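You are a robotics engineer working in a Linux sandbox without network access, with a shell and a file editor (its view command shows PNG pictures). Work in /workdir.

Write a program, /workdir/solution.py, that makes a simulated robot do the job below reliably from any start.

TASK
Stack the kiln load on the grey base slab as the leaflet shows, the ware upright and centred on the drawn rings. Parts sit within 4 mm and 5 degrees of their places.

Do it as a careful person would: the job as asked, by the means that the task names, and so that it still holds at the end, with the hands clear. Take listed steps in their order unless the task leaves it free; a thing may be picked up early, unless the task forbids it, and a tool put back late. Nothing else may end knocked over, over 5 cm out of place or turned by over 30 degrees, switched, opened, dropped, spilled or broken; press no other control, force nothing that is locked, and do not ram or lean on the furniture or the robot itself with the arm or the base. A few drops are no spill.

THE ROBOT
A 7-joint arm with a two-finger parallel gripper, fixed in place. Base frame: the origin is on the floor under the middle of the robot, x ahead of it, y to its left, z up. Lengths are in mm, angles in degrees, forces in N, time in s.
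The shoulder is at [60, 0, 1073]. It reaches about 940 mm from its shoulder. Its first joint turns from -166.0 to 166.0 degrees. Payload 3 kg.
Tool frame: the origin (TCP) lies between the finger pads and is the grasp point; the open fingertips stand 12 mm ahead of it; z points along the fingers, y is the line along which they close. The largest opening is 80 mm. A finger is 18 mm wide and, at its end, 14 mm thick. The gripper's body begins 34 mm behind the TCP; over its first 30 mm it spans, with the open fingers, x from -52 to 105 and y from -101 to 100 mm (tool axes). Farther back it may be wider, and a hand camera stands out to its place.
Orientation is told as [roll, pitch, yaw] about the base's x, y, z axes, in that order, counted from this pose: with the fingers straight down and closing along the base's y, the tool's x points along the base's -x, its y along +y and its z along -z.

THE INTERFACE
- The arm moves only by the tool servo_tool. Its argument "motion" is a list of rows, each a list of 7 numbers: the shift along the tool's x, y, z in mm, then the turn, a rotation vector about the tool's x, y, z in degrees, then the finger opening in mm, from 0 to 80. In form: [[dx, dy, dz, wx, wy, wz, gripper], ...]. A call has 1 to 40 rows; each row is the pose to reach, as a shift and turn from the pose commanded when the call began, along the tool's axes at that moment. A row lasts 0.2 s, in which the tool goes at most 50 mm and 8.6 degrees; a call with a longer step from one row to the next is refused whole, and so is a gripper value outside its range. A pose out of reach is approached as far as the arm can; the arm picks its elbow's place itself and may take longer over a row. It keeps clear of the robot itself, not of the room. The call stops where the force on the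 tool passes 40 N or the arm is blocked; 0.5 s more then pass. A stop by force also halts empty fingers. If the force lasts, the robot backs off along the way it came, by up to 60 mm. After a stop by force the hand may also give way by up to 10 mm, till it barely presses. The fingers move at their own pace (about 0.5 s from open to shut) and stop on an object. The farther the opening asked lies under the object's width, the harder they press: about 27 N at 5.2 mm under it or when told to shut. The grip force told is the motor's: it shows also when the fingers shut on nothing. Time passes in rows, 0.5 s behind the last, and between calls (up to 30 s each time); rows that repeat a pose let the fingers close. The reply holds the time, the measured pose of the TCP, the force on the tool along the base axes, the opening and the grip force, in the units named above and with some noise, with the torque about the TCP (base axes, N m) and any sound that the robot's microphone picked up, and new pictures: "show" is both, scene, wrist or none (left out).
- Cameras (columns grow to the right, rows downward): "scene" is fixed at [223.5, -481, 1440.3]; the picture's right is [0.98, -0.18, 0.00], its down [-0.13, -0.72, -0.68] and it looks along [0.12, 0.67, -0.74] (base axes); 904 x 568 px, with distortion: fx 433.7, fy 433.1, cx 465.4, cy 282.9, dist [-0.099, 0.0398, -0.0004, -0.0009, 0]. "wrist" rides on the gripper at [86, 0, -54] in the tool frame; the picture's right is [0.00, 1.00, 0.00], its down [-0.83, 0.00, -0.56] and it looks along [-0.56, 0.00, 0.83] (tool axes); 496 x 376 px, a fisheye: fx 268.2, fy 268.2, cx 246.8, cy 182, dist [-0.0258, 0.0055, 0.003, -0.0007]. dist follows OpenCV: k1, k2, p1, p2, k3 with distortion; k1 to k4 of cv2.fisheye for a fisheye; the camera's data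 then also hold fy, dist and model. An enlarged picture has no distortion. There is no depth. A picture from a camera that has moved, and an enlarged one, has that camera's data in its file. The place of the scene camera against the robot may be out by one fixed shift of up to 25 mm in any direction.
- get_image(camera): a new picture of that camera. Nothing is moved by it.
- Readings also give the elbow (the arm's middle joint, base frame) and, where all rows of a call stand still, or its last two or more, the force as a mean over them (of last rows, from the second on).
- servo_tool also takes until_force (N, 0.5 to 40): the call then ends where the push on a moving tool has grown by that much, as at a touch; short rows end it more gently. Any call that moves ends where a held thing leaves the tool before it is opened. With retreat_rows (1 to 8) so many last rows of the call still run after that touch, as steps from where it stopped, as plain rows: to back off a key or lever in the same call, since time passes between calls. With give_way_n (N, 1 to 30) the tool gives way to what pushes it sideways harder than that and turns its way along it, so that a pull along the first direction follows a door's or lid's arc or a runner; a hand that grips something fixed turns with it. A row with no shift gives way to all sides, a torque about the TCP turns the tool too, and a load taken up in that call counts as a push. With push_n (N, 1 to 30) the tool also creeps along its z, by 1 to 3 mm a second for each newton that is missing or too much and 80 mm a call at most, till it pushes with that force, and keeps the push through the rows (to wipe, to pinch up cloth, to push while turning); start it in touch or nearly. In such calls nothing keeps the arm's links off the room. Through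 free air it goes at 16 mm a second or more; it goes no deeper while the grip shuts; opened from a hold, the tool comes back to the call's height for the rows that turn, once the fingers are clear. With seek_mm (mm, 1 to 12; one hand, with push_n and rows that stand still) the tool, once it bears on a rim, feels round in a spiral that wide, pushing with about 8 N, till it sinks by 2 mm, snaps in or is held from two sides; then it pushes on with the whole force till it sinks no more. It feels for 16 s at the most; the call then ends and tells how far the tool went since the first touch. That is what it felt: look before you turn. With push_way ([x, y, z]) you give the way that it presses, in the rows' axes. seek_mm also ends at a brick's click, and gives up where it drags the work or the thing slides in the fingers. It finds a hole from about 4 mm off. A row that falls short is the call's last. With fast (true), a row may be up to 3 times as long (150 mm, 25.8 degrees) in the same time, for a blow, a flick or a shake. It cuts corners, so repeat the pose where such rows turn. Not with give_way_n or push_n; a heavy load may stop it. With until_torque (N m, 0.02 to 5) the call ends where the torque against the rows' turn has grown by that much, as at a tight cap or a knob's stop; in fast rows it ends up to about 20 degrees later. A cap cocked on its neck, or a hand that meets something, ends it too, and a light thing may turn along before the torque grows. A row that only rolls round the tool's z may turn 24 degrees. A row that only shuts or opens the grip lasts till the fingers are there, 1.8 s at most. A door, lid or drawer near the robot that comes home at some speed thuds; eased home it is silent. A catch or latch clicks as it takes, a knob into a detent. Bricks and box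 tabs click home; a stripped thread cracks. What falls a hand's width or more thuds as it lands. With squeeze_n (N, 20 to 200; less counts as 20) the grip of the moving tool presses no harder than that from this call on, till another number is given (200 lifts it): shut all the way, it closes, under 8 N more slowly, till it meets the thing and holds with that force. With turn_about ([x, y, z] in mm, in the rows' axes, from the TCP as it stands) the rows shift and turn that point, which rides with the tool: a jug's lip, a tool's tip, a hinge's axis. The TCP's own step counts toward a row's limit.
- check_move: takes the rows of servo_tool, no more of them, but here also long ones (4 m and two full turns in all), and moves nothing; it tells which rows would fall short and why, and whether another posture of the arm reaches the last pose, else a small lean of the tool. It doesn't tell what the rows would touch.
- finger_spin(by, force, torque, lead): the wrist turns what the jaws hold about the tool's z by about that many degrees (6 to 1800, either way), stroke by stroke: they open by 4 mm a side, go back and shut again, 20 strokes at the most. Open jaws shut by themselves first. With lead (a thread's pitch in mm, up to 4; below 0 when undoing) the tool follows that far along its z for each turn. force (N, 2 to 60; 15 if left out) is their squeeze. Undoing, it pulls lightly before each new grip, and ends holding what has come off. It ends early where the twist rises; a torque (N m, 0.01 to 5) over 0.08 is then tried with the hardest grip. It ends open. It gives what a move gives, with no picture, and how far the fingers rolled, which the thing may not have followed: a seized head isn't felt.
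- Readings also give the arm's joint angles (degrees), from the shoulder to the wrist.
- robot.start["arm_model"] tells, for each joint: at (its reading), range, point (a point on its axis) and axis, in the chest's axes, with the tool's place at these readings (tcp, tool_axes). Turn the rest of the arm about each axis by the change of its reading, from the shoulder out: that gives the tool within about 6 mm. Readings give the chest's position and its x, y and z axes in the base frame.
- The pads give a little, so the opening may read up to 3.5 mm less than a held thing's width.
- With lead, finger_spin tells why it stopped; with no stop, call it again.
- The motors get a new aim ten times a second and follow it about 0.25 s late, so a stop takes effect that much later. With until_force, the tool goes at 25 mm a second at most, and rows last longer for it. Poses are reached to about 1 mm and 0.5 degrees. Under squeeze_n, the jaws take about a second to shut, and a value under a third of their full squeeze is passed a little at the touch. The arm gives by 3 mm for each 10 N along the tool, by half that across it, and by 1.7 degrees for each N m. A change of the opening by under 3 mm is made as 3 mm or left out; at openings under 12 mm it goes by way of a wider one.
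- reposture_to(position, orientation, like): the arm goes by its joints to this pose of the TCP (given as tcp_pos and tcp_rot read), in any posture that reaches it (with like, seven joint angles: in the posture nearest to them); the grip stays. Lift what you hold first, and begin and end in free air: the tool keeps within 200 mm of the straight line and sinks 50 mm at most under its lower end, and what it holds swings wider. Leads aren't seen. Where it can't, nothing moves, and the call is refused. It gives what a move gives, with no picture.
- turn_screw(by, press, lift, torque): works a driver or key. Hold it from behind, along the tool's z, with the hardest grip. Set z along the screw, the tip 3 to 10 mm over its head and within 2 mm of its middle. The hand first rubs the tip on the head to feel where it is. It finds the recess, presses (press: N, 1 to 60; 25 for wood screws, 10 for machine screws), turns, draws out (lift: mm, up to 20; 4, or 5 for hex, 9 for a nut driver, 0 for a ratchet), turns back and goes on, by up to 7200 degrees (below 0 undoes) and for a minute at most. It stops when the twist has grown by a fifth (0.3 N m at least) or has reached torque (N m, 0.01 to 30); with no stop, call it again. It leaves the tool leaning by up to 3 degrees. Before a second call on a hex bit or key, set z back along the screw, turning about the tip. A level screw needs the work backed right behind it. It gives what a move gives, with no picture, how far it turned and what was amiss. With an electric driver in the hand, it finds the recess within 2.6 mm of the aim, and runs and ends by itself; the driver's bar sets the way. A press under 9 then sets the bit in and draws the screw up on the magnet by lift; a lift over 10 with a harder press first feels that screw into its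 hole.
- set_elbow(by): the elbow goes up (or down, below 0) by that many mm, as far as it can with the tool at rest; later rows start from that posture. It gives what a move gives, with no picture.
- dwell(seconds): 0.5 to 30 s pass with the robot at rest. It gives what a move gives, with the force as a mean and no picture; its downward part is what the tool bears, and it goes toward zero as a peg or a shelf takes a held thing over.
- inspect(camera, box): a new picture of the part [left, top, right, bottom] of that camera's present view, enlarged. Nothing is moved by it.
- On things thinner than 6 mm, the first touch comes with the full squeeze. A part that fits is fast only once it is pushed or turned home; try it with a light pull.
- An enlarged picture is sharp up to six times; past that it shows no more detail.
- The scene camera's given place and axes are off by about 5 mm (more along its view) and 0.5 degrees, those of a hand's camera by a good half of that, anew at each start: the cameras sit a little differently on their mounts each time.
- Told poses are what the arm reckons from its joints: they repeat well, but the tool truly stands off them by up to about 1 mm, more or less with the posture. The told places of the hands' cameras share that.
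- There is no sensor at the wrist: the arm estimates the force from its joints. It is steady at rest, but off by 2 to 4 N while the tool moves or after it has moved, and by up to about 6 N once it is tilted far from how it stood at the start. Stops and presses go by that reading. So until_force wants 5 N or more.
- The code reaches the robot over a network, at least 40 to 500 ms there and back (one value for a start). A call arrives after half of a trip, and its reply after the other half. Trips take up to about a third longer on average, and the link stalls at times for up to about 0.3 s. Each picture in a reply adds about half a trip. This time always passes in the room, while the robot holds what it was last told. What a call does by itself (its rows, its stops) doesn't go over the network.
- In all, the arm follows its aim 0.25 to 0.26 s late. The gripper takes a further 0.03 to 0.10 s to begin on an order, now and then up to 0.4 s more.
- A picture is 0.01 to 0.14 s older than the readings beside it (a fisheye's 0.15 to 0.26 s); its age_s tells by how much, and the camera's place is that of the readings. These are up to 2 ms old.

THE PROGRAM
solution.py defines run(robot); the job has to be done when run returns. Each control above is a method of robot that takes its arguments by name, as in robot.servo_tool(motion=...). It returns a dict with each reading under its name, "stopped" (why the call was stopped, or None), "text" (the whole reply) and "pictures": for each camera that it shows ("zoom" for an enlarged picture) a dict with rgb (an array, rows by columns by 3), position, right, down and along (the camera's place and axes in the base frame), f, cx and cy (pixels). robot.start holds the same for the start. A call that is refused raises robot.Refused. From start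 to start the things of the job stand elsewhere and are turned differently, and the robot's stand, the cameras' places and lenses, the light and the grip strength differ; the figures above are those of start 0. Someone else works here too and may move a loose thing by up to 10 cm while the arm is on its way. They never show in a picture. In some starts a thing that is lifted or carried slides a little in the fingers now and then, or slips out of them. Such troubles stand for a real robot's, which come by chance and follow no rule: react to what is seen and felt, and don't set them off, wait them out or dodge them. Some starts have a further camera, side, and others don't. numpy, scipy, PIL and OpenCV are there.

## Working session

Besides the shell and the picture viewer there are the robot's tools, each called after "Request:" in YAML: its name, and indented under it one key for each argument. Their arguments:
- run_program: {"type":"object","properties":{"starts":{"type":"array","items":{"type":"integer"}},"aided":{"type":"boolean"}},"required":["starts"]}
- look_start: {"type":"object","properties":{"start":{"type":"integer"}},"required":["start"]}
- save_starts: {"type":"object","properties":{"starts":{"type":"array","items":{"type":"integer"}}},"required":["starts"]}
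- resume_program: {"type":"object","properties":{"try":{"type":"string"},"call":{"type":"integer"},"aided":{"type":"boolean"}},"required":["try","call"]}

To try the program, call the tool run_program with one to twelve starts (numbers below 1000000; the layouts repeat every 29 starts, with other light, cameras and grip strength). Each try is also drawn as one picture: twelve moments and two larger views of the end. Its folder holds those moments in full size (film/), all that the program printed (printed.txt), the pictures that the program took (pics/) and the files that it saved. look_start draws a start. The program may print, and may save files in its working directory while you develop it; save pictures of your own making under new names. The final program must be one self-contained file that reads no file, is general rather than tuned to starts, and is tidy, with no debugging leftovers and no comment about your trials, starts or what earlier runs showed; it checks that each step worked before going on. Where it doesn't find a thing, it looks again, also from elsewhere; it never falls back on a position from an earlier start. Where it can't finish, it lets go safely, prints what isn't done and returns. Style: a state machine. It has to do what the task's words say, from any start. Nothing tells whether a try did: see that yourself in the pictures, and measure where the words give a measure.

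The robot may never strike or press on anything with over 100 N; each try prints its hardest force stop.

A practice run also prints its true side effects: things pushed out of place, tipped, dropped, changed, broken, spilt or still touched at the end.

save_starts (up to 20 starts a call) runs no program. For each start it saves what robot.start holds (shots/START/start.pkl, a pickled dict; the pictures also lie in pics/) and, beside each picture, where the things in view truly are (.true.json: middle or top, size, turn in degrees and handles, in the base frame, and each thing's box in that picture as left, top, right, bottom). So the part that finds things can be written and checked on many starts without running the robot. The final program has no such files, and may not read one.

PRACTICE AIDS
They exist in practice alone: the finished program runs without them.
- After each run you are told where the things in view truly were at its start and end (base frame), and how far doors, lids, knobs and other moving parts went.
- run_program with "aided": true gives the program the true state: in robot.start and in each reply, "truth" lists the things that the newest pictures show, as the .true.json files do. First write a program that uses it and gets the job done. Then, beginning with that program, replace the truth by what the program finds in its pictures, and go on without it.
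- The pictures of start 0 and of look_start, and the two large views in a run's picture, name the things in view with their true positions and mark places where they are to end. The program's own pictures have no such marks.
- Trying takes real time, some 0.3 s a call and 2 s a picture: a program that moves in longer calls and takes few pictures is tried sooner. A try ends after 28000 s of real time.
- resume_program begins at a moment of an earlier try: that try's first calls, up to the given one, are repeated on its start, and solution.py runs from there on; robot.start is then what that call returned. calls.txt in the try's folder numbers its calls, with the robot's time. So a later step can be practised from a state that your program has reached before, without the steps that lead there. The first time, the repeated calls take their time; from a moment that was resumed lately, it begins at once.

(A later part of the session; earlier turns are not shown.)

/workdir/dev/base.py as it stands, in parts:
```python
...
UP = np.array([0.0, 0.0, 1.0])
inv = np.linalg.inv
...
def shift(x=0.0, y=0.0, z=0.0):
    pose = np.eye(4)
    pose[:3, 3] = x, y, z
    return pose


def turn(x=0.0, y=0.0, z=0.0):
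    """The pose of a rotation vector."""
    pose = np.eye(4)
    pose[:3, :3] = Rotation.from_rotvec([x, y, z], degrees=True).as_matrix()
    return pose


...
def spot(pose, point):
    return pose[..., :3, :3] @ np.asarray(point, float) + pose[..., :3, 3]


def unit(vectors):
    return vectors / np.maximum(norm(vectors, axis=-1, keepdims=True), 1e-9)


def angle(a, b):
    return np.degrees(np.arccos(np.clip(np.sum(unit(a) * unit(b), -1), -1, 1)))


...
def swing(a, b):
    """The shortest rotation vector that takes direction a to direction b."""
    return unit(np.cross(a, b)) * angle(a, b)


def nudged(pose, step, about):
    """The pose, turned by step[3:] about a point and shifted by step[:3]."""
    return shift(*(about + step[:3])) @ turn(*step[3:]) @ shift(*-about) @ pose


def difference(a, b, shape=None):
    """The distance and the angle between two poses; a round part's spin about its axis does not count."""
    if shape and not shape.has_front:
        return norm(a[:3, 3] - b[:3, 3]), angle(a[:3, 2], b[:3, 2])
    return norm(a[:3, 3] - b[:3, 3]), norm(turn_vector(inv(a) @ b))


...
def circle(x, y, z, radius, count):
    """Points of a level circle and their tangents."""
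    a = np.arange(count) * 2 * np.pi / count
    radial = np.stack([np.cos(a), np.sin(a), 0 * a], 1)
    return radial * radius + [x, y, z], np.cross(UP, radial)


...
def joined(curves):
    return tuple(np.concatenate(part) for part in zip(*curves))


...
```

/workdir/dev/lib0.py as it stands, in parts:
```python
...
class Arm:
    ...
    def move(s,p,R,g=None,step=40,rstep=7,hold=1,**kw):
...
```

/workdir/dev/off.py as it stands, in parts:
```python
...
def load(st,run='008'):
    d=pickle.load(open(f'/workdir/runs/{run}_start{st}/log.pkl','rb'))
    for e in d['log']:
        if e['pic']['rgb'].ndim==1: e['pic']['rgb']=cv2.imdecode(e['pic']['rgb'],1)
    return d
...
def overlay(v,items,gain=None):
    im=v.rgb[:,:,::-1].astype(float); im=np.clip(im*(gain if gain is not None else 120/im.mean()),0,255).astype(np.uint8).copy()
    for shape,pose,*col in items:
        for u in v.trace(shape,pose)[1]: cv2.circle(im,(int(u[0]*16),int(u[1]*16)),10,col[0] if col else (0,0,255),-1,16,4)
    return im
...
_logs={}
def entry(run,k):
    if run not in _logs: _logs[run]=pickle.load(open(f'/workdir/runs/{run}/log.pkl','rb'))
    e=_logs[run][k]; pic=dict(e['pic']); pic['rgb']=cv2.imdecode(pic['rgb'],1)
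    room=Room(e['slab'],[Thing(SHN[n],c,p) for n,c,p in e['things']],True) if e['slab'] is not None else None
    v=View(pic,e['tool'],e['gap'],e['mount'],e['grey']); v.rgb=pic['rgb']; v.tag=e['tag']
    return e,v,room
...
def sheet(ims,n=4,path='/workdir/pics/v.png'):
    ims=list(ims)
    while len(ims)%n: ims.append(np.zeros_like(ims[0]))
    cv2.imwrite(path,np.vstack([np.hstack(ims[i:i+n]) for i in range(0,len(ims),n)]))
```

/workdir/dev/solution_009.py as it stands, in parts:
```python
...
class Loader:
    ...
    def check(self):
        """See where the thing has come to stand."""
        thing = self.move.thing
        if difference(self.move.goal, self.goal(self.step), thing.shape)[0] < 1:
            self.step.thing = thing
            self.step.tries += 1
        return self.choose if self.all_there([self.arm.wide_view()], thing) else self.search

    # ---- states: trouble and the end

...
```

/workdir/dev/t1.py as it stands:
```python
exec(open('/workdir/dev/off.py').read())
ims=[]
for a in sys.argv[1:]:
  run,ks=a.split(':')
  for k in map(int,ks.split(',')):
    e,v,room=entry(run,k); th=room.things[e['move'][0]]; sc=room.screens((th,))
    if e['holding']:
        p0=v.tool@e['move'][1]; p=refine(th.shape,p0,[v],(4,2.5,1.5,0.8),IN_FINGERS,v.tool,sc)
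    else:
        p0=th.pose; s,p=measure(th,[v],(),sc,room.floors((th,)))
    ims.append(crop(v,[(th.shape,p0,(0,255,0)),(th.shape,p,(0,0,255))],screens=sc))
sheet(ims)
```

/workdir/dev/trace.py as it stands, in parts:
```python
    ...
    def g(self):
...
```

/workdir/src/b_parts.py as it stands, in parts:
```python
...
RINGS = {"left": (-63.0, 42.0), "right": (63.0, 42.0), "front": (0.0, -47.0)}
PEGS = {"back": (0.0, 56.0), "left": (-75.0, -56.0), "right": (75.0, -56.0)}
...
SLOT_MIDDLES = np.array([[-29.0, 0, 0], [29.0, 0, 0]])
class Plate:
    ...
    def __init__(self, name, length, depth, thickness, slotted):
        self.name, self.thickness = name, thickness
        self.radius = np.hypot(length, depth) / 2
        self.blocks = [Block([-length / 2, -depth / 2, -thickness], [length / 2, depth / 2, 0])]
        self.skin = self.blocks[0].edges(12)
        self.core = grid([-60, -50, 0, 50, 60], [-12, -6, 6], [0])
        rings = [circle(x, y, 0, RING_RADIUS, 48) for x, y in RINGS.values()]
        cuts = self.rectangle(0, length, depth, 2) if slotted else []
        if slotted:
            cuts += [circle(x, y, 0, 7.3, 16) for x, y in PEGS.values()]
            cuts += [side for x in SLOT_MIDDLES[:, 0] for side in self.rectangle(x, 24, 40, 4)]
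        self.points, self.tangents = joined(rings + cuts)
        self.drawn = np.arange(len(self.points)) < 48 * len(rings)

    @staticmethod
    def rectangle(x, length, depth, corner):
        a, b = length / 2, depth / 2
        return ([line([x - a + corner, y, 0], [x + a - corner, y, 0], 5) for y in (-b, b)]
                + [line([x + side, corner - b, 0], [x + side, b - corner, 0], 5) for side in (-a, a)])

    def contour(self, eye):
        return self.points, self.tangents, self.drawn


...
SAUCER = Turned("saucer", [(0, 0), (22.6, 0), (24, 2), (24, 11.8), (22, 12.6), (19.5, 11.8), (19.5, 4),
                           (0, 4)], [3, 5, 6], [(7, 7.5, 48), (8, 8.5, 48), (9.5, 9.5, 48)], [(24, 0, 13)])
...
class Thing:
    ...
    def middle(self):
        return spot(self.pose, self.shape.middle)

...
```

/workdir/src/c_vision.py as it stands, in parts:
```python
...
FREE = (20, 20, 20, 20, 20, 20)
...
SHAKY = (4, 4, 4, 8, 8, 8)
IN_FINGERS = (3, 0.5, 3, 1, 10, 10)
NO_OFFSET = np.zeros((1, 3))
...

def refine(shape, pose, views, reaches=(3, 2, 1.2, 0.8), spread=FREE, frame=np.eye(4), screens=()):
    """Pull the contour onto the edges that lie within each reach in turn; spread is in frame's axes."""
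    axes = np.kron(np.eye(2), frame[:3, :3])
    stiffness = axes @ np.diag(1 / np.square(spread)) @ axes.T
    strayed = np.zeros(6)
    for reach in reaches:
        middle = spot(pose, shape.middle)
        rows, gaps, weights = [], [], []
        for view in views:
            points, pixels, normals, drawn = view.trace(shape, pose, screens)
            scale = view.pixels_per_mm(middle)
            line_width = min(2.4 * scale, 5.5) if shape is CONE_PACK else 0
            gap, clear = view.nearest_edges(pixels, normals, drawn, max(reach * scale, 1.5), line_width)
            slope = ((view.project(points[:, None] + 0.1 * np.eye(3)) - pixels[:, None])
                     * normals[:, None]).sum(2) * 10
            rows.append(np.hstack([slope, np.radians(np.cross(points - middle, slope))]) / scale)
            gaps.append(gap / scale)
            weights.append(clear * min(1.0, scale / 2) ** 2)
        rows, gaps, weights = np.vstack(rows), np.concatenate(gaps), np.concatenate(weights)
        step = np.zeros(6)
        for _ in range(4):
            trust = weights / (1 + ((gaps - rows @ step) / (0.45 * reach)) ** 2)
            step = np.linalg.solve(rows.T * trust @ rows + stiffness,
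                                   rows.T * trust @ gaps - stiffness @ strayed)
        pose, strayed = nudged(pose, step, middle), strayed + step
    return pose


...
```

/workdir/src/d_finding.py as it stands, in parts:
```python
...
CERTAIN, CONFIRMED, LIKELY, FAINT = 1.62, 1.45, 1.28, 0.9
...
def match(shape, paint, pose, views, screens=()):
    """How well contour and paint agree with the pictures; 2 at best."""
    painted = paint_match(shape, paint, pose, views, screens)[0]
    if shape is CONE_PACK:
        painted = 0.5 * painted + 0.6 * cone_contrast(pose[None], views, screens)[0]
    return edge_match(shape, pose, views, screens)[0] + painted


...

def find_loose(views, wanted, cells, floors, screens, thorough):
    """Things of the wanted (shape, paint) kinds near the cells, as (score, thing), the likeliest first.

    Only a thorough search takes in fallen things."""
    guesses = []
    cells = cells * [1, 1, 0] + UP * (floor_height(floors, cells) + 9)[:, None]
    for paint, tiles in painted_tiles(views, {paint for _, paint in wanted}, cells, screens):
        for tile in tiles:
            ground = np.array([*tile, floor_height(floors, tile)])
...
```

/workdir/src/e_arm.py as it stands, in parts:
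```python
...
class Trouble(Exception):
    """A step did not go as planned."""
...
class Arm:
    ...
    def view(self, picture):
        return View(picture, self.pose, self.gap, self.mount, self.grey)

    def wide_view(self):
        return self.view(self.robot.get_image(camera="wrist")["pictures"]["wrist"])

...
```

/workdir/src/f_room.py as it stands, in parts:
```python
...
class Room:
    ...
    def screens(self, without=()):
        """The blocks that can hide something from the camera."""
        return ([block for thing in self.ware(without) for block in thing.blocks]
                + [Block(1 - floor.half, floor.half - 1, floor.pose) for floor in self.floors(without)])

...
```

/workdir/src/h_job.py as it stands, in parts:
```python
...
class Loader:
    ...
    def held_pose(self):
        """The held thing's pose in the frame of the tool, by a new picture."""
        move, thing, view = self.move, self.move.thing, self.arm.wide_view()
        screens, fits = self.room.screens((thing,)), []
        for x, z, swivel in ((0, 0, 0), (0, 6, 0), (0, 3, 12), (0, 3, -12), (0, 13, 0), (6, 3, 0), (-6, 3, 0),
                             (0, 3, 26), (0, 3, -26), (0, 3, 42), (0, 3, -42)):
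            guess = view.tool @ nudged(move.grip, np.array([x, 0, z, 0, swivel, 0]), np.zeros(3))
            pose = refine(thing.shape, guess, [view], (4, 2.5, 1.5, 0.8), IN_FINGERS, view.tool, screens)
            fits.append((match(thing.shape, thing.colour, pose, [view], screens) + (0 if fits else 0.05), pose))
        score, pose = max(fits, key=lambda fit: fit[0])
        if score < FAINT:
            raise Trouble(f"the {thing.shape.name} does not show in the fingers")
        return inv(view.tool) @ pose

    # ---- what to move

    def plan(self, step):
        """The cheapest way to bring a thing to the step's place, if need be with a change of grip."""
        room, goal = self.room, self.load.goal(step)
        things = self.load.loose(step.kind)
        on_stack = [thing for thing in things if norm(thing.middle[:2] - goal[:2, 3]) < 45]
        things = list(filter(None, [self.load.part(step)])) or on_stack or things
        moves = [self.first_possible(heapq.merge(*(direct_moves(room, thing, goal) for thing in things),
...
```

View /workdir/pics/v.png

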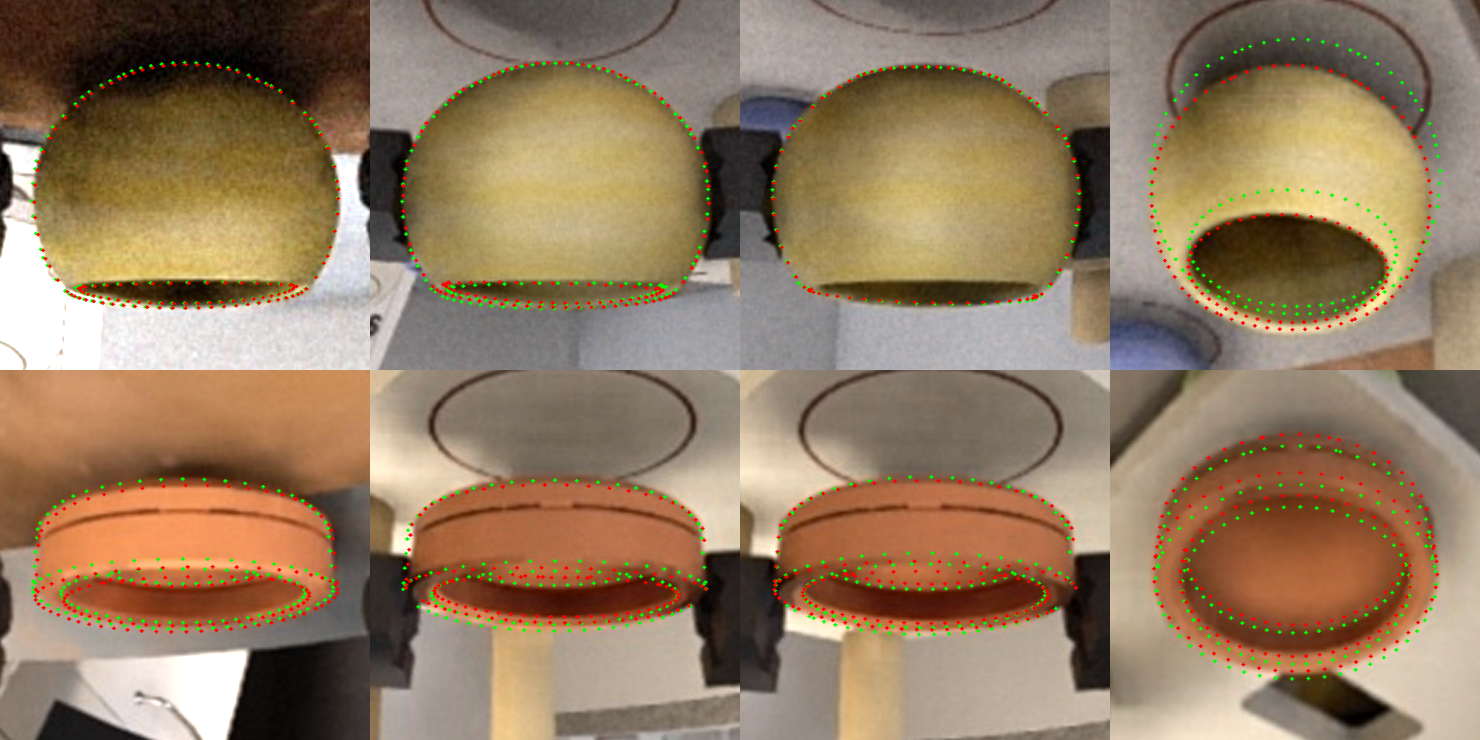

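View /workdir/pics/v2.png

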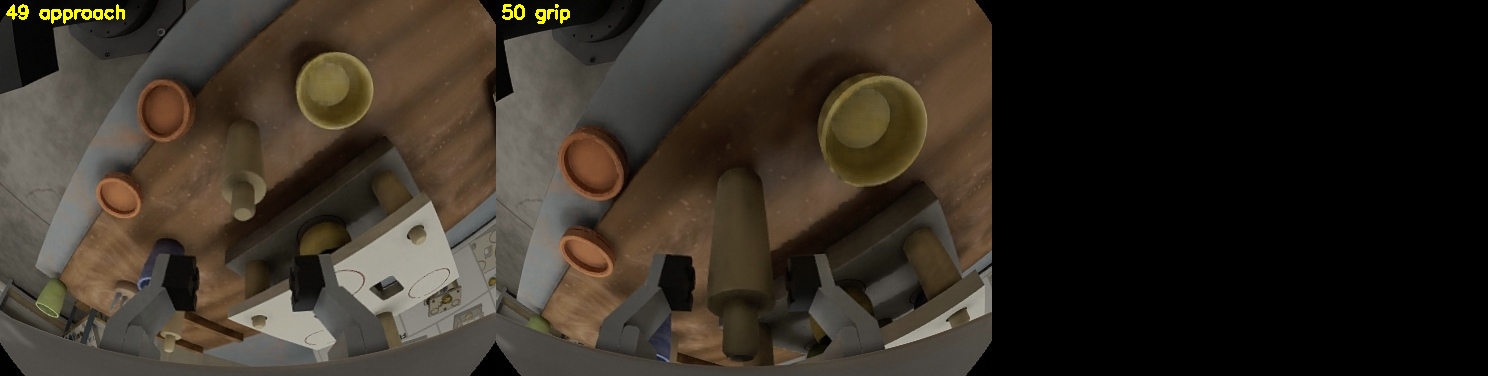

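```bash
cd /workdir; python3 - <<'EOF'
def sub(f,a,b,n=1):
    s=open(f).read(); assert s.count(a)>=1,(f,a); open(f,'w').write(s.replace(a,b,n))
sub('src/c_vision.py','''def refine(shape, pose, views, reaches=(3, 2, 1.2, 0.8), spread=FREE, frame=np.eye(4), screens=()):
    """Pull the contour onto the edges that lie within each reach in turn; spread is in frame's axes."""
    axes = np.kron(np.eye(2), frame[:3, :3])
''','''def refine(shape, pose, views, reaches=(3, 2, 1.2, 0.8), spread=FREE, frame=None, screens=()):
    """Pull the contour onto the edges that lie within each reach in turn.

    The spread holds along and about the axes of the frame, or of the base's axes through the part's middle."""
    axes = np.eye(6) if frame is None else np.kron(np.eye(2), frame[:3, :3])
''')
sub('src/c_vision.py','''        middle = spot(pose, shape.middle)
        rows,''','''        middle = spot(pose, shape.middle) if frame is None else frame[:3, 3]
        rows,''')
sub('src/c_vision.py','IN_FINGERS = (3, 0.5, 3, 1, 10, 10)','IN_FINGERS = (0.3, 0.1, 3, 0.2, 3, 0.2)')
sub('src/d_finding.py','''def find_loose(''','''def measure_held(thing, grip, view, screens):
    """A held thing's pose in the frame of the tool, and how well the view shows it there.

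    Between the pads it can sink, and swivel about the line along which they close."""
    closing = view.tool[:3, 1]
    down = unit(closing * closing[2] - UP)
    frame = shift(*spot(view.tool, UP * 5))
    frame[:3, :3] = np.c_[np.cross(closing, down), closing, down]
    fits = []
    for sunk, swivel in ((0, 0), (4, 0), (9, 0), (15, 0), *itertools.product((3,), (-42, -26, -12, 12, 26, 42))):
        guess = nudged(view.tool @ grip, np.r_[down * sunk, closing * swivel], frame[:3, 3])
        for reaches in ((1.2, 0.8), (4, 2.5, 1.5, 0.8)):
            pose = refine(thing.shape, guess, [view], reaches, IN_FINGERS, frame, screens)
            distance, degrees = difference(view.tool @ grip, pose, thing.shape)
            score = match(thing.shape, thing.colour, pose, [view], screens) - min((distance + degrees) / 100, 0.2)
            fits.append((score, inv(view.tool) @ pose))
    return max(fits, key=lambda fit: fit[0])


def find_loose(''')
s=open('src/h_job.py').read()
a=s.index('        move, thing, view = self.move, self.move.thing, self.arm.wide_view()'); b=s.index('    # ---- what to move')
s=s[:a]+'''        thing = self.move.thing
        score, pose = measure_held(thing, self.move.grip, self.arm.wide_view(), self.room.screens((thing,)))
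        if score < FAINT:
            raise Trouble(f"the {thing.shape.name} does not show in the fingers")
        return pose

'''+s[b:]
open('src/h_job.py','w').write(s)
EOF
cat > dev/t5.py <<'EOF'
exec(open('/workdir/dev/off.py').read())
import collections
res=collections.defaultdict(list)
for run in sys.argv[1:]:
    entry(run,0)
    for k,e in enumerate(_logs[run][:130]):
        if e['holding'] and e['tag']=='carry':
            e,v,room=entry(run,k); th=room.things[e['move'][0]]; sc=room.screens((th,)); g=e['move'][1]
            s,p=measure_held(th,g,v,sc); d=difference(p,g,th.shape); res[th.shape.name].append(d)
            if d[0]>1.3 or d[1]>2.5 or s<1.5: print(run,k,th.shape.name,f'{s:.2f}',(p-g)[:3,3].round(1),swing(g[:3,2],p[:3,2]).round(1),'lean',angle(inv(g)[:3,2],-UP).round())
print({n:np.median(r,0).round(1).tolist() for n,r in res.items()})
EOF
(OMP_NUM_THREADS=1 python3 dev/t5.py 019_start0 019_start1 019_start5 020_start4 020_start12 > /tmp/a.txt &  OMP_NUM_THREADS=1 python3 dev/t5.py 020_start16 020_start14 020_start26 020_start21 020_start19 >/tmp/b.txt; wait); cat /tmp/a.txt /tmp/b.txt
cat > /tmp/t.py <<'EOF'
exec(open('/workdir/dev/off.py').read())
e,v,room=entry('020_start4',50)
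ims=[overlay(v,[(t.shape,t.pose) for t in room.things if t.shape is SAUCER])]
e,v,room=entry('020_start4',49)
ims+=[overlay(v,[(t.shape,t.pose) for t in room.things if t.shape is SAUCER])]
sheet(ims,2)
EOF
python3 /tmp/t.py
```

```text
019_start0 31 short prop 1.75 [1.4 0.1 1.3] [-0.  -0.2  0.1] lean 60.0
019_start0 83 cone pack 1.72 [ 0.5 -0.   2.2] [-0.1 -0.2  0. ] lean 15.0
019_start1 23 short prop 1.48 [ 0.7 -0.1 -0.3] [ 0.   1.3 -0. ] lean 22.0
019_start1 43 pot 1.52 [1.1 0.  1.6] [ 0.   0.3 -0. ] lean 27.0
019_start1 100 shelf 1.48 [-0.3 -0.  -0.6] [-0.  -0.4  0. ] lean 30.0
019_start5 80 cone pack 1.58 [ 0.5 -0.  -1.7] [-0.1  2.7 -0. ] lean 0.0
019_start5 102 bowl 1.69 [ 0.9  0.  -2.2] [-0.  -1.2 -0. ] lean 30.0
020_start4 13 cone pack 1.36 [-0.1 -0.   0.1] [-0.  -0.6  0. ] lean 15.0
020_start4 43 shelf 1.32 [0.2 0.  0.1] [0.2 0.1 0. ] lean 0.0
020_start4 85 shelf 1.52 [-2.5  0.  -1.4] [ 0.1 39.6  0. ] lean 8.0
020_start12 16 short prop 1.62 [-0.6 -0.   2.6] [-0.  -0.7  0. ] lean 0.0
{'short prop': [0.3, 0.2], 'pot': [0.4, 0.5], 'shelf': [0.2, 0.2], 'tall prop': [0.3, 0.1], 'saucer': [0.3, 0.5], 'cone pack': [0.3, 0.5], 'beaker': [0.3, 0.3], 'bowl': [0.5, 0.1]}
020_start16 67 tall prop 1.63 [-0.2  0.  -1.5] [ 0.  -0.2 -0. ] lean 0.0
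020_start26 22 short prop 1.45 [-0.1  0.1 -0.3] [ 0.  -0.2  0. ] lean 0.0
020_start26 82 shelf 1.72 [ 0.6 -0.   1.4] [-0.2  1.9  0.1] lean 30.0
020_start26 83 shelf 0.98 [0.  0.  0.1] [ 0.   0.1 -0. ] lean 32.0
020_start21 35 pot 1.77 [ 1.  -0.  -0.3] [ 0.   2.6 -0. ] lean 22.0
020_start21 39 pot 1.88 [ 0.7  0.  -0.5] [ 0.   2.6 -0. ] lean 22.0
020_start21 69 cone pack 1.47 [ 0.   0.  -1.5] [ 0.   0.6 -0. ] lean 0.0
020_start21 83 shelf 1.78 [-0.3  0.  -1.4] [0. 0. 0.] lean 0.0
{'short prop': [0.3, 0.2], 'pot': [0.4, 0.9], 'shelf': [0.2, 0.1], 'tall prop': [0.4, 0.2], 'saucer': [0.5, 0.6], 'cone pack': [0.3, 0.9], 'beaker': [0.4, 0.3], 'bowl': [0.7, 0.3]}
```

View /workdir/pics/v.png

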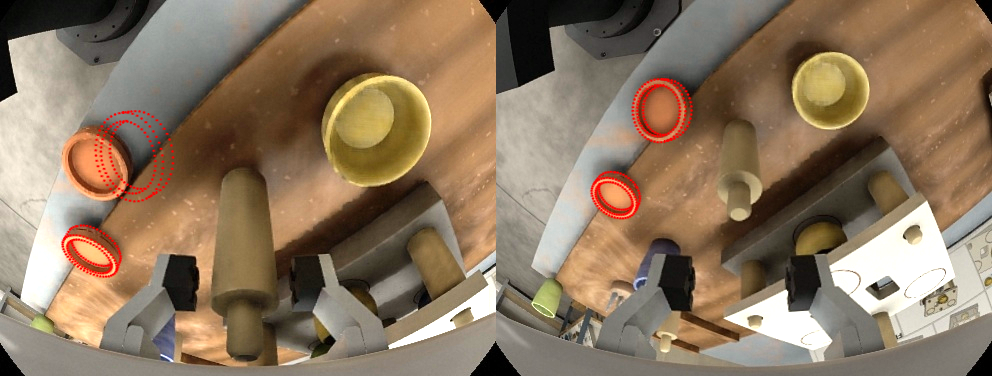

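```bash
cd /workdir; python3 - <<'EOF'
def sub(f,a,b,n=1):
    s=open(f).read(); assert s.count(a)>=1,(f,a); open(f,'w').write(s.replace(a,b,n))
sub('src/b_parts.py','''        cuts = self.rectangle(0, length, depth, 2) if slotted else []
        if slotted:
            cuts += [circle(x, y, 0, 7.3, 16) for x, y in PEGS.values()]
            cuts += [side for x in SLOT_MIDDLES[:, 0] for side in self.rectangle(x, 24, 40, 4)]
        self.points, self.tangents = joined(rings + cuts)
        self.drawn = np.arange(len(self.points)) < 48 * len(rings)
''','''        cuts = [circle(x, y, 0, 7.3, 16) for x, y in PEGS.values()]
        cuts += [side for x in SLOT_MIDDLES[:, 0] for side in self.rectangle(x, 24, 40, 4)]
        self.marks = joined(rings + cuts if slotted else rings)
        self.sides = self.rectangle(0, length, depth, 2) if slotted else []
''')
sub('src/b_parts.py','''        return self.points, self.tangents, self.drawn
''','''        """The marks on the top unless it is seen too flatly, and the edges: points, tangents, which are drawn."""
        points, tangents = self.marks
        steep = unit(eye - points)[:, 2] > 0.2
        curves = [(points[steep], tangents[steep])]
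        for top, along in self.sides:
            if (eye - top.mean(0)) @ unit(top.mean(0)) > 20:
                curves += [(top, along), (top - UP * self.thickness, along)]
            elif eye[2] > 10:
                curves.append((top, along))
        points, tangents = joined(curves)
        return points, tangents, np.arange(len(points)) < steep[:48 * len(RINGS)].sum()
''')
EOF
sed -i 's/if d\[0\]>1.3 or d\[1\]>2.5 or s<1.5:/if d[0]>1.3 or d[1]>2.5 or s<1.5 or os.environ.get("K"):/; s/if e\[.holding.\] and e\[.tag.\]==.carry.:/if e["holding"] and e["tag"]=="carry" and os.environ.get("K","") in e["things"][e["move"][0]][0]:/' dev/t5.py
K=shelf OMP_NUM_THREADS=1 python3 dev/t5.py 019_start0 019_start1 019_start5 020_start4 020_start12 020_start16 020_start14 020_start26 020_start21;  OMP_NUM_THREADS=1 python3 dev/t1.py 020_start4:43,85 020_start26:82,83 019_start1:100 020_start21:83 020_start4:13 020_start12:16
```

```text
019_start0 53 shelf 1.75 [-0.1  0.1  0. ] [ 0.1  0.1 -0. ] lean 0.0
019_start0 101 shelf 1.73 [-0.1  0.1  0.1] [ 0.   0.1 -0. ] lean 0.0
019_start1 51 shelf 1.77 [-0.  -0.1  0.3] [0.1 0.1 0. ] lean 0.0
019_start1 100 shelf 1.59 [-0.3  0.  -0.4] [ 0.  -0.4 -0. ] lean 30.0
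019_start5 45 shelf 1.77 [-0.1 -0.1 -0.2] [ 0.2  0.1 -0. ] lean 0.0
019_start5 97 shelf 1.68 [ 0.1 -0.   0.2] [-0.1  0.  -0. ] lean 0.0
020_start4 43 shelf 1.32 [0.2 0.  0.1] [0.2 0.1 0. ] lean 0.0
020_start4 85 shelf 1.51 [-0.2  0.  -0.1] [-0.1  0.1 -0. ] lean 8.0
020_start12 39 shelf 1.74 [-0.  -0.  -0.1] [ 0.1 -0.1 -0. ] lean 0.0
020_start12 95 shelf 1.86 [-0.1 -0.   0.2] [0.  0.2 0. ] lean 22.0
020_start16 55 shelf 1.78 [ 0.2  0.1 -0.1] [0. 0. 0.] lean 0.0
020_start16 93 shelf 1.73 [-0.1  0.1 -0.1] [ 0.1  0.1 -0. ] lean 15.0
020_start14 38 shelf 1.77 [0.1 0.1 0. ] [ 0.  0. -0.] lean 0.0
020_start14 79 shelf 1.83 [-0.1  0.1  0. ] [-0.1  0.1 -0. ] lean 8.0
020_start26 40 shelf 1.79 [-0.1  0.1  0.1] [-0.2  0.1 -0. ] lean 8.0
020_start26 82 shelf 1.66 [ 0.3 -0.   0.5] [-0.  -0.1  0. ] lean 30.0
020_start26 83 shelf 1.07 [-0.1 -0.  -0.1] [-0.   0.3  0. ] lean 32.0
020_start21 45 shelf 1.77 [-0.1  0.  -0.2] [-0.2  0.2 -0. ] lean 0.0
020_start21 83 shelf 1.78 [-0.3  0.  -1.4] [0. 0. 0.] lean 0.0
{'shelf': [0.2, 0.2]}
```

View /workdir/pics/v.png

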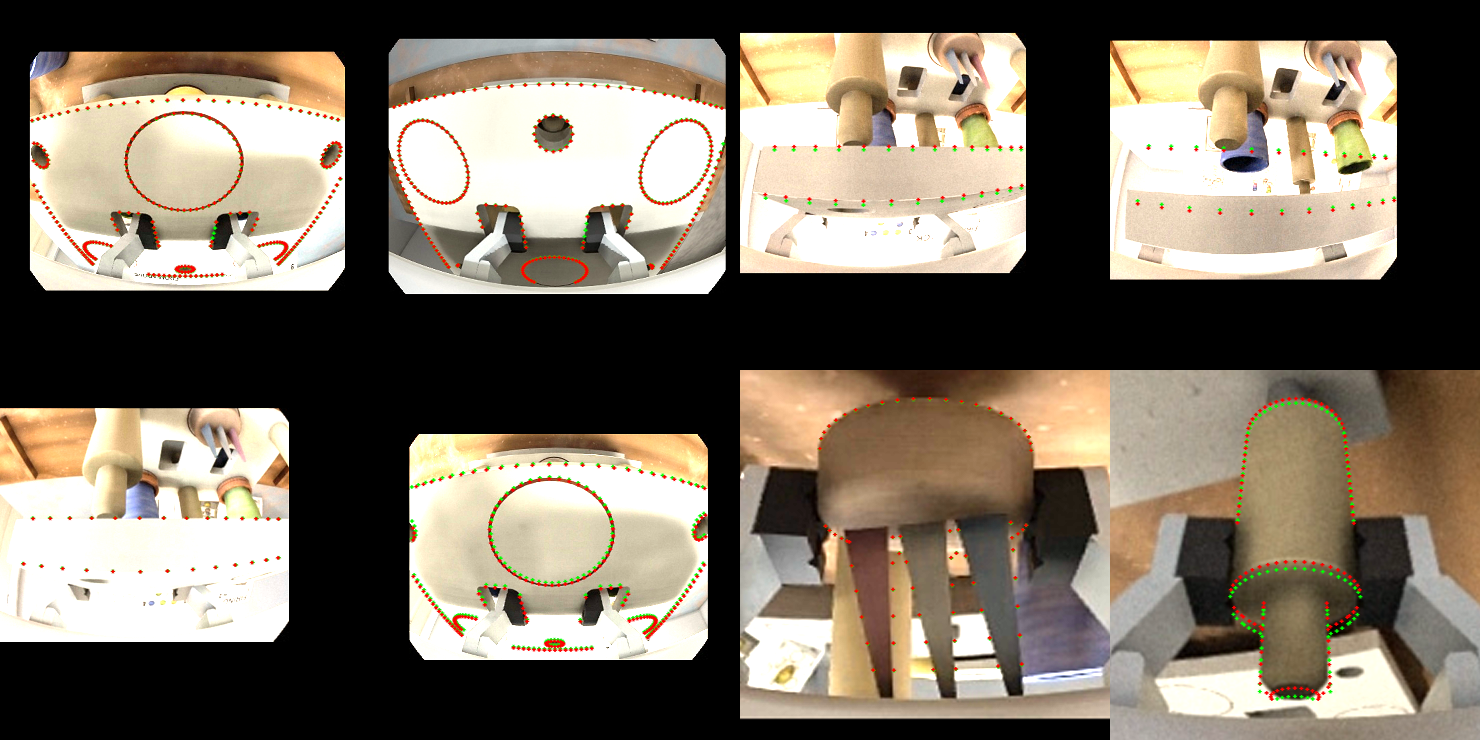

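```bash
cd /workdir; cat dev/plan.py; python3 - <<'EOF'
import pickle
g=pickle.load(open('/workdir/dev/gt.pkl','rb')); print(type(g), list(g)[:30] if isinstance(g,dict) else len(g)); k=list(g)[0]; print(g[k] if not isinstance(g[k],dict) else {a:(type(b)) for a,b in g[k].items()})
EOF
```

```text
exec(open('/workdir/dev/off.py').read())
SH={'short kiln prop':SHORT_PROP,'tall kiln prop':TALL_PROP,'unfired pinch pot':POT,'drip saucer':SAUCER,'unfired beaker':BEAKER,'cone pack':CONE_PACK,'unfired salt dish':BOWL,'slotted kiln shelf':SHELF}
def world(st):
    tr=truth(st); sh=[t for t in tr if 'shelf' in t['name']]
    slab=shift(*np.mean([t['centre'] for t in sh],0)[:2],764)@turn(z=sh[0]['yaw'])@shift(y=-30)
    room=Room(slab); room.all_seen=True
    for t in tr:
        s=SH.get(t['name'])
        if s is None: continue
        c=np.array(t['centre'])
        if s is SHELF: p=shift(*c[:2],769)@turn(z=t['yaw'])
        else:
            az=heading(slab)+(180 if t['tilt']>80 else -90)
            p=shift(*c)@turn(z=az)@turn(y=t['tilt'])@turn(z=t['yaw']-az)@shift(*-s.middle)
            if t['tilt']<2: p[2,3]=t['foot_top_z'][0]
        room.things.append(Thing(s,None,p))
    return room
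def desc(m):
    tool=inv(m.grip); return f"c{m.cost:.1f} w{m.width:.0f} lean{angle(tool[:3,2],-UP):.0f} z{tool[2,3]:.0f} slope{angle(m.pick[:3,2],-UP):.0f}"
if __name__=='__main__':
  for st in map(int,sys.argv[1:]):
    room=world(st); steps=leaflet(); used=[]; o=[]; t0=time.time()
    for step in steps:
        c=[t for t in room.things if t.shape is step.shape and t not in used]
        if not c: continue
        goal=room.slab@step.place
        c.sort(key=lambda t:norm(t.middle-SHOULDER)+5*tilt(t.pose)); th=c[0]
        m=next(direct_moves(room,th,goal),None)
        if m is None or m.cost>9:
            d=next(detours(room,th,goal),None)
            o.append(f"{step.name} t{tilt(th.pose):.0f} {spot(inv(room.slab),th.middle).round()} direct {desc(m) if m else None} detour {desc(d)+' t'+str(round(tilt(d.goal))) if d else None}")
        elif m.cost>5: o.append(f"{step.name} t{tilt(th.pose):.0f} {desc(m)}")
        th.pose=goal; used.append(th)
    print(st,f'{time.time()-t0:.0f}s','\n    '.join(o),flush=True)
<class 'dict'> [29, 30, 31, 33, 35, 41, 43, 45, 48, 51, 24, 55]
[('short prop', array([[ 7.31328381e-01, -6.82024634e-01, -1.09412429e-03,
         3.92944404e+02],
       [ 6.82010573e-01,  7.31300803e-01,  7.79189569e-03,
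         4.85375083e+02],
       [-4.51413084e-03, -6.44463879e-03,  9.99969044e-01,
         7.44010802e+02],
       [ 0.00000000e+00,  0.00000000e+00,  0.00000000e+00,
         1.00000000e+00]]), np.float64(0.7624073602422526)), ('short prop', array([[-9.99781267e-01,  1.75275777e-02,  1.14106045e-02,
         4.89260219e+02],
       [ 1.20426367e-02,  3.63873797e-02,  9.99265197e-01,
         6.06492646e+02],
       [ 1.70994964e-02,  9.99184038e-01, -3.65904988e-02,
         7.48700840e+02],
       [ 0.00000000e+00,  0.00000000e+00,  0.00000000e+00,
         1.00000000e+00]]), np.float64(0.8114002764146797)), ('short prop', array([[ 3.47455548e-02, -9.99395968e-01,  6.67068803e-04,
         3.90966031e+02],
       [ 9.99386868e-01,  3.47481060e-02,  4.29619763e-03,
         3.00575512e+02],
       [-4.31678197e-03,  5.17386031e-04,  9.99990549e-01,
         7.43877102e+02],
       [ 0.00000000e+00,  0.00000000e+00,  0.00000000e+00,
         1.00000000e+00]]), np.float64(0.7203303334092592)), ('shelf', array([[ 8.48476529e-04,  9.99999639e-01, -5.28056716e-05,
         5.99327876e+02],
       [-9.99999640e-01,  8.48477772e-04,  2.35162162e-05,
         4.94491297e+02],
       [ 2.35610121e-05,  5.27856996e-05,  9.99999998e-01,
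         7.71409511e+02],
       [ 0.00000000e+00,  0.00000000e+00,  0.00000000e+00,
         1.00000000e+00]]), np.float64(0.8150943803966801)), ('tall prop', array([[ 2.25090222e-01,  9.74333276e-01, -3.00999291e-03,
         4.04778454e+02],
       [-9.74332316e-01,  2.25098334e-01,  2.69784362e-03,
        -7.93497396e+00],
       [ 3.30614320e-03,  2.32547515e-03,  9.99991831e-01,
         7.44588777e+02],
       [ 0.00000000e+00,  0.00000000e+00,  0.00000000e+00,
         1.00000000e+00]]), np.float64(0.7803107289940618)), ('tall prop', array([[-8.98676689e-01,  4.38595552e-01, -3.76179086e-03,
         4.18803945e+02],
       [-4.38604151e-01, -8.98678468e-01,  1.84685201e-03,
        -6.77641773e+01],
       [-2.57061937e-03,  3.30965993e-03,  9.99991219e-01,
         7.44291868e+02],
       [ 0.00000000e+00,  0.00000000e+00,  0.00000000e+00,
         1.00000000e+00]]), np.float64(0.7754491092886223)), ('tall prop', array([[ 8.66119294e-01,  4.99829601e-01, -2.78175116e-03,
         4.08425368e+02],
       [-4.99821487e-01,  8.66122735e-01,  3.14470171e-03,
        -1.82503437e+02],
       [ 3.98115292e-03, -1.33330783e-03,  9.99991186e-01,
         7.45130581e+02],
       [ 0.00000000e+00,  0.00000000e+00,  0.00000000e+00,
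         1.00000000e+00]]), np.float64(0.8237376708104789)), ('shelf', array([[-2.32468277e-03,  9.99997278e-01, -2.01052201e-04,
         5.98942365e+02],
       [-9.99997298e-01, -2.32468092e-03,  9.43772811e-06,
        -1.34647887e+02],
       [ 8.97032020e-06,  2.01073597e-04,  9.99999980e-01,
         7.71264438e+02],
       [ 0.00000000e+00,  0.00000000e+00,  0.00000000e+00,
         1.00000000e+00]]), np.float64(0.7975416293424963)), ('pot', array([[-2.75454779e-01, -9.61242226e-01,  1.17493531e-02,
         5.27466906e+02],
       [ 9.61242371e-01, -2.75562903e-01, -8.84250473e-03,
         3.33453029e+02],
       [ 1.17374748e-02,  8.85826584e-03,  9.99891876e-01,
         7.43664982e+02],
       [ 0.00000000e+00,  0.00000000e+00,  0.00000000e+00,
         1.00000000e+00]]), np.float64(0.9721360178202669)), ('pot', array([[-6.69052829e-01, -7.42872123e-01,  2.25681374e-02,
         4.10300473e+02],
       [ 7.43214408e-01, -6.68776978e-01,  1.92275139e-02,
         3.73283846e+02],
       [ 8.09466710e-04,  2.96371874e-02,  9.99560394e-01,
         7.43423282e+02],
       [ 0.00000000e+00,  0.00000000e+00,  0.00000000e+00,
         1.00000000e+00]]), np.float64(0.9630340527124055)), ('pot', array([[-9.81616253e-01,  1.90359971e-01, -1.38785279e-02,
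         4.60927344e+02],
       [-1.90737661e-01, -9.81021449e-01,  3.48720766e-02,
         4.86100347e+02],
       [-6.97688601e-03,  3.68781551e-02,  9.99295414e-01,
         7.43692443e+02],
       [ 0.00000000e+00,  0.00000000e+00,  0.00000000e+00,
         1.00000000e+00]]), np.float64(0.9446601711336234)), ('saucer', array([[-9.97719608e-01,  5.22020965e-02, -4.27846424e-02,
         4.48315888e+02],
       [-5.24027846e-02, -9.98619606e-01,  3.58186113e-03,
         2.10816935e+02],
       [-4.25386021e-02,  5.81572748e-03,  9.99077897e-01,
         7.43680956e+02],
       [ 0.00000000e+00,  0.00000000e+00,  0.00000000e+00,
         1.00000000e+00]]), np.float64(0.915437213865655)), ('beaker', array([[ 2.07665618e-01, -9.78199347e-01, -1.01454742e-03,
         3.73905693e+02],
       [ 9.78182024e-01,  2.07667982e-01, -5.82564551e-03,
         1.53345020e+02],
       [ 5.90933165e-03,  2.17374224e-04,  9.99982516e-01,
         7.44522578e+02],
       [ 0.00000000e+00,  0.00000000e+00,  0.00000000e+00,
         1.00000000e+00]]), np.float64(0.9559375697734196)), ('saucer', array([[-3.90400463e-01,  9.20293279e-01, -2.54511001e-02,
         4.18851640e+02],
       [-9.20645019e-01, -3.90265520e-01,  1.02748910e-02,
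         7.80168707e+01],
       [-4.76773682e-04,  2.74427507e-02,  9.99623263e-01,
         7.43904219e+02],
       [ 0.00000000e+00,  0.00000000e+00,  0.00000000e+00,
         1.00000000e+00]]), np.float64(0.8934151852966711)), ('beaker', array([[ 9.90031677e-01, -1.39036665e-01, -2.24963065e-02,
         6.59277518e+02],
       [ 1.39163723e-01,  9.90260578e-01,  4.17691749e-03,
         3.63689251e+01],
       [ 2.16964608e-02, -7.26595039e-03,  9.99738201e-01,
         7.45710162e+02],
       [ 0.00000000e+00,  0.00000000e+00,  0.00000000e+00,
         1.00000000e+00]]), np.float64(0.8921824868682015)), ('cone pack', array([[-2.27871520e-01, -9.73690464e-01, -1.20457178e-03,
         4.94315621e+02],
       [ 9.73669852e-01, -2.27858154e-01, -6.90519187e-03,
         4.37281079e-02],
       [ 6.44904797e-03, -2.74635179e-03,  9.99975433e-01,
         7.44226497e+02],
       [ 0.00000000e+00,  0.00000000e+00,  0.00000000e+00,
         1.00000000e+00]]), np.float64(0.6392654446903706))]
```

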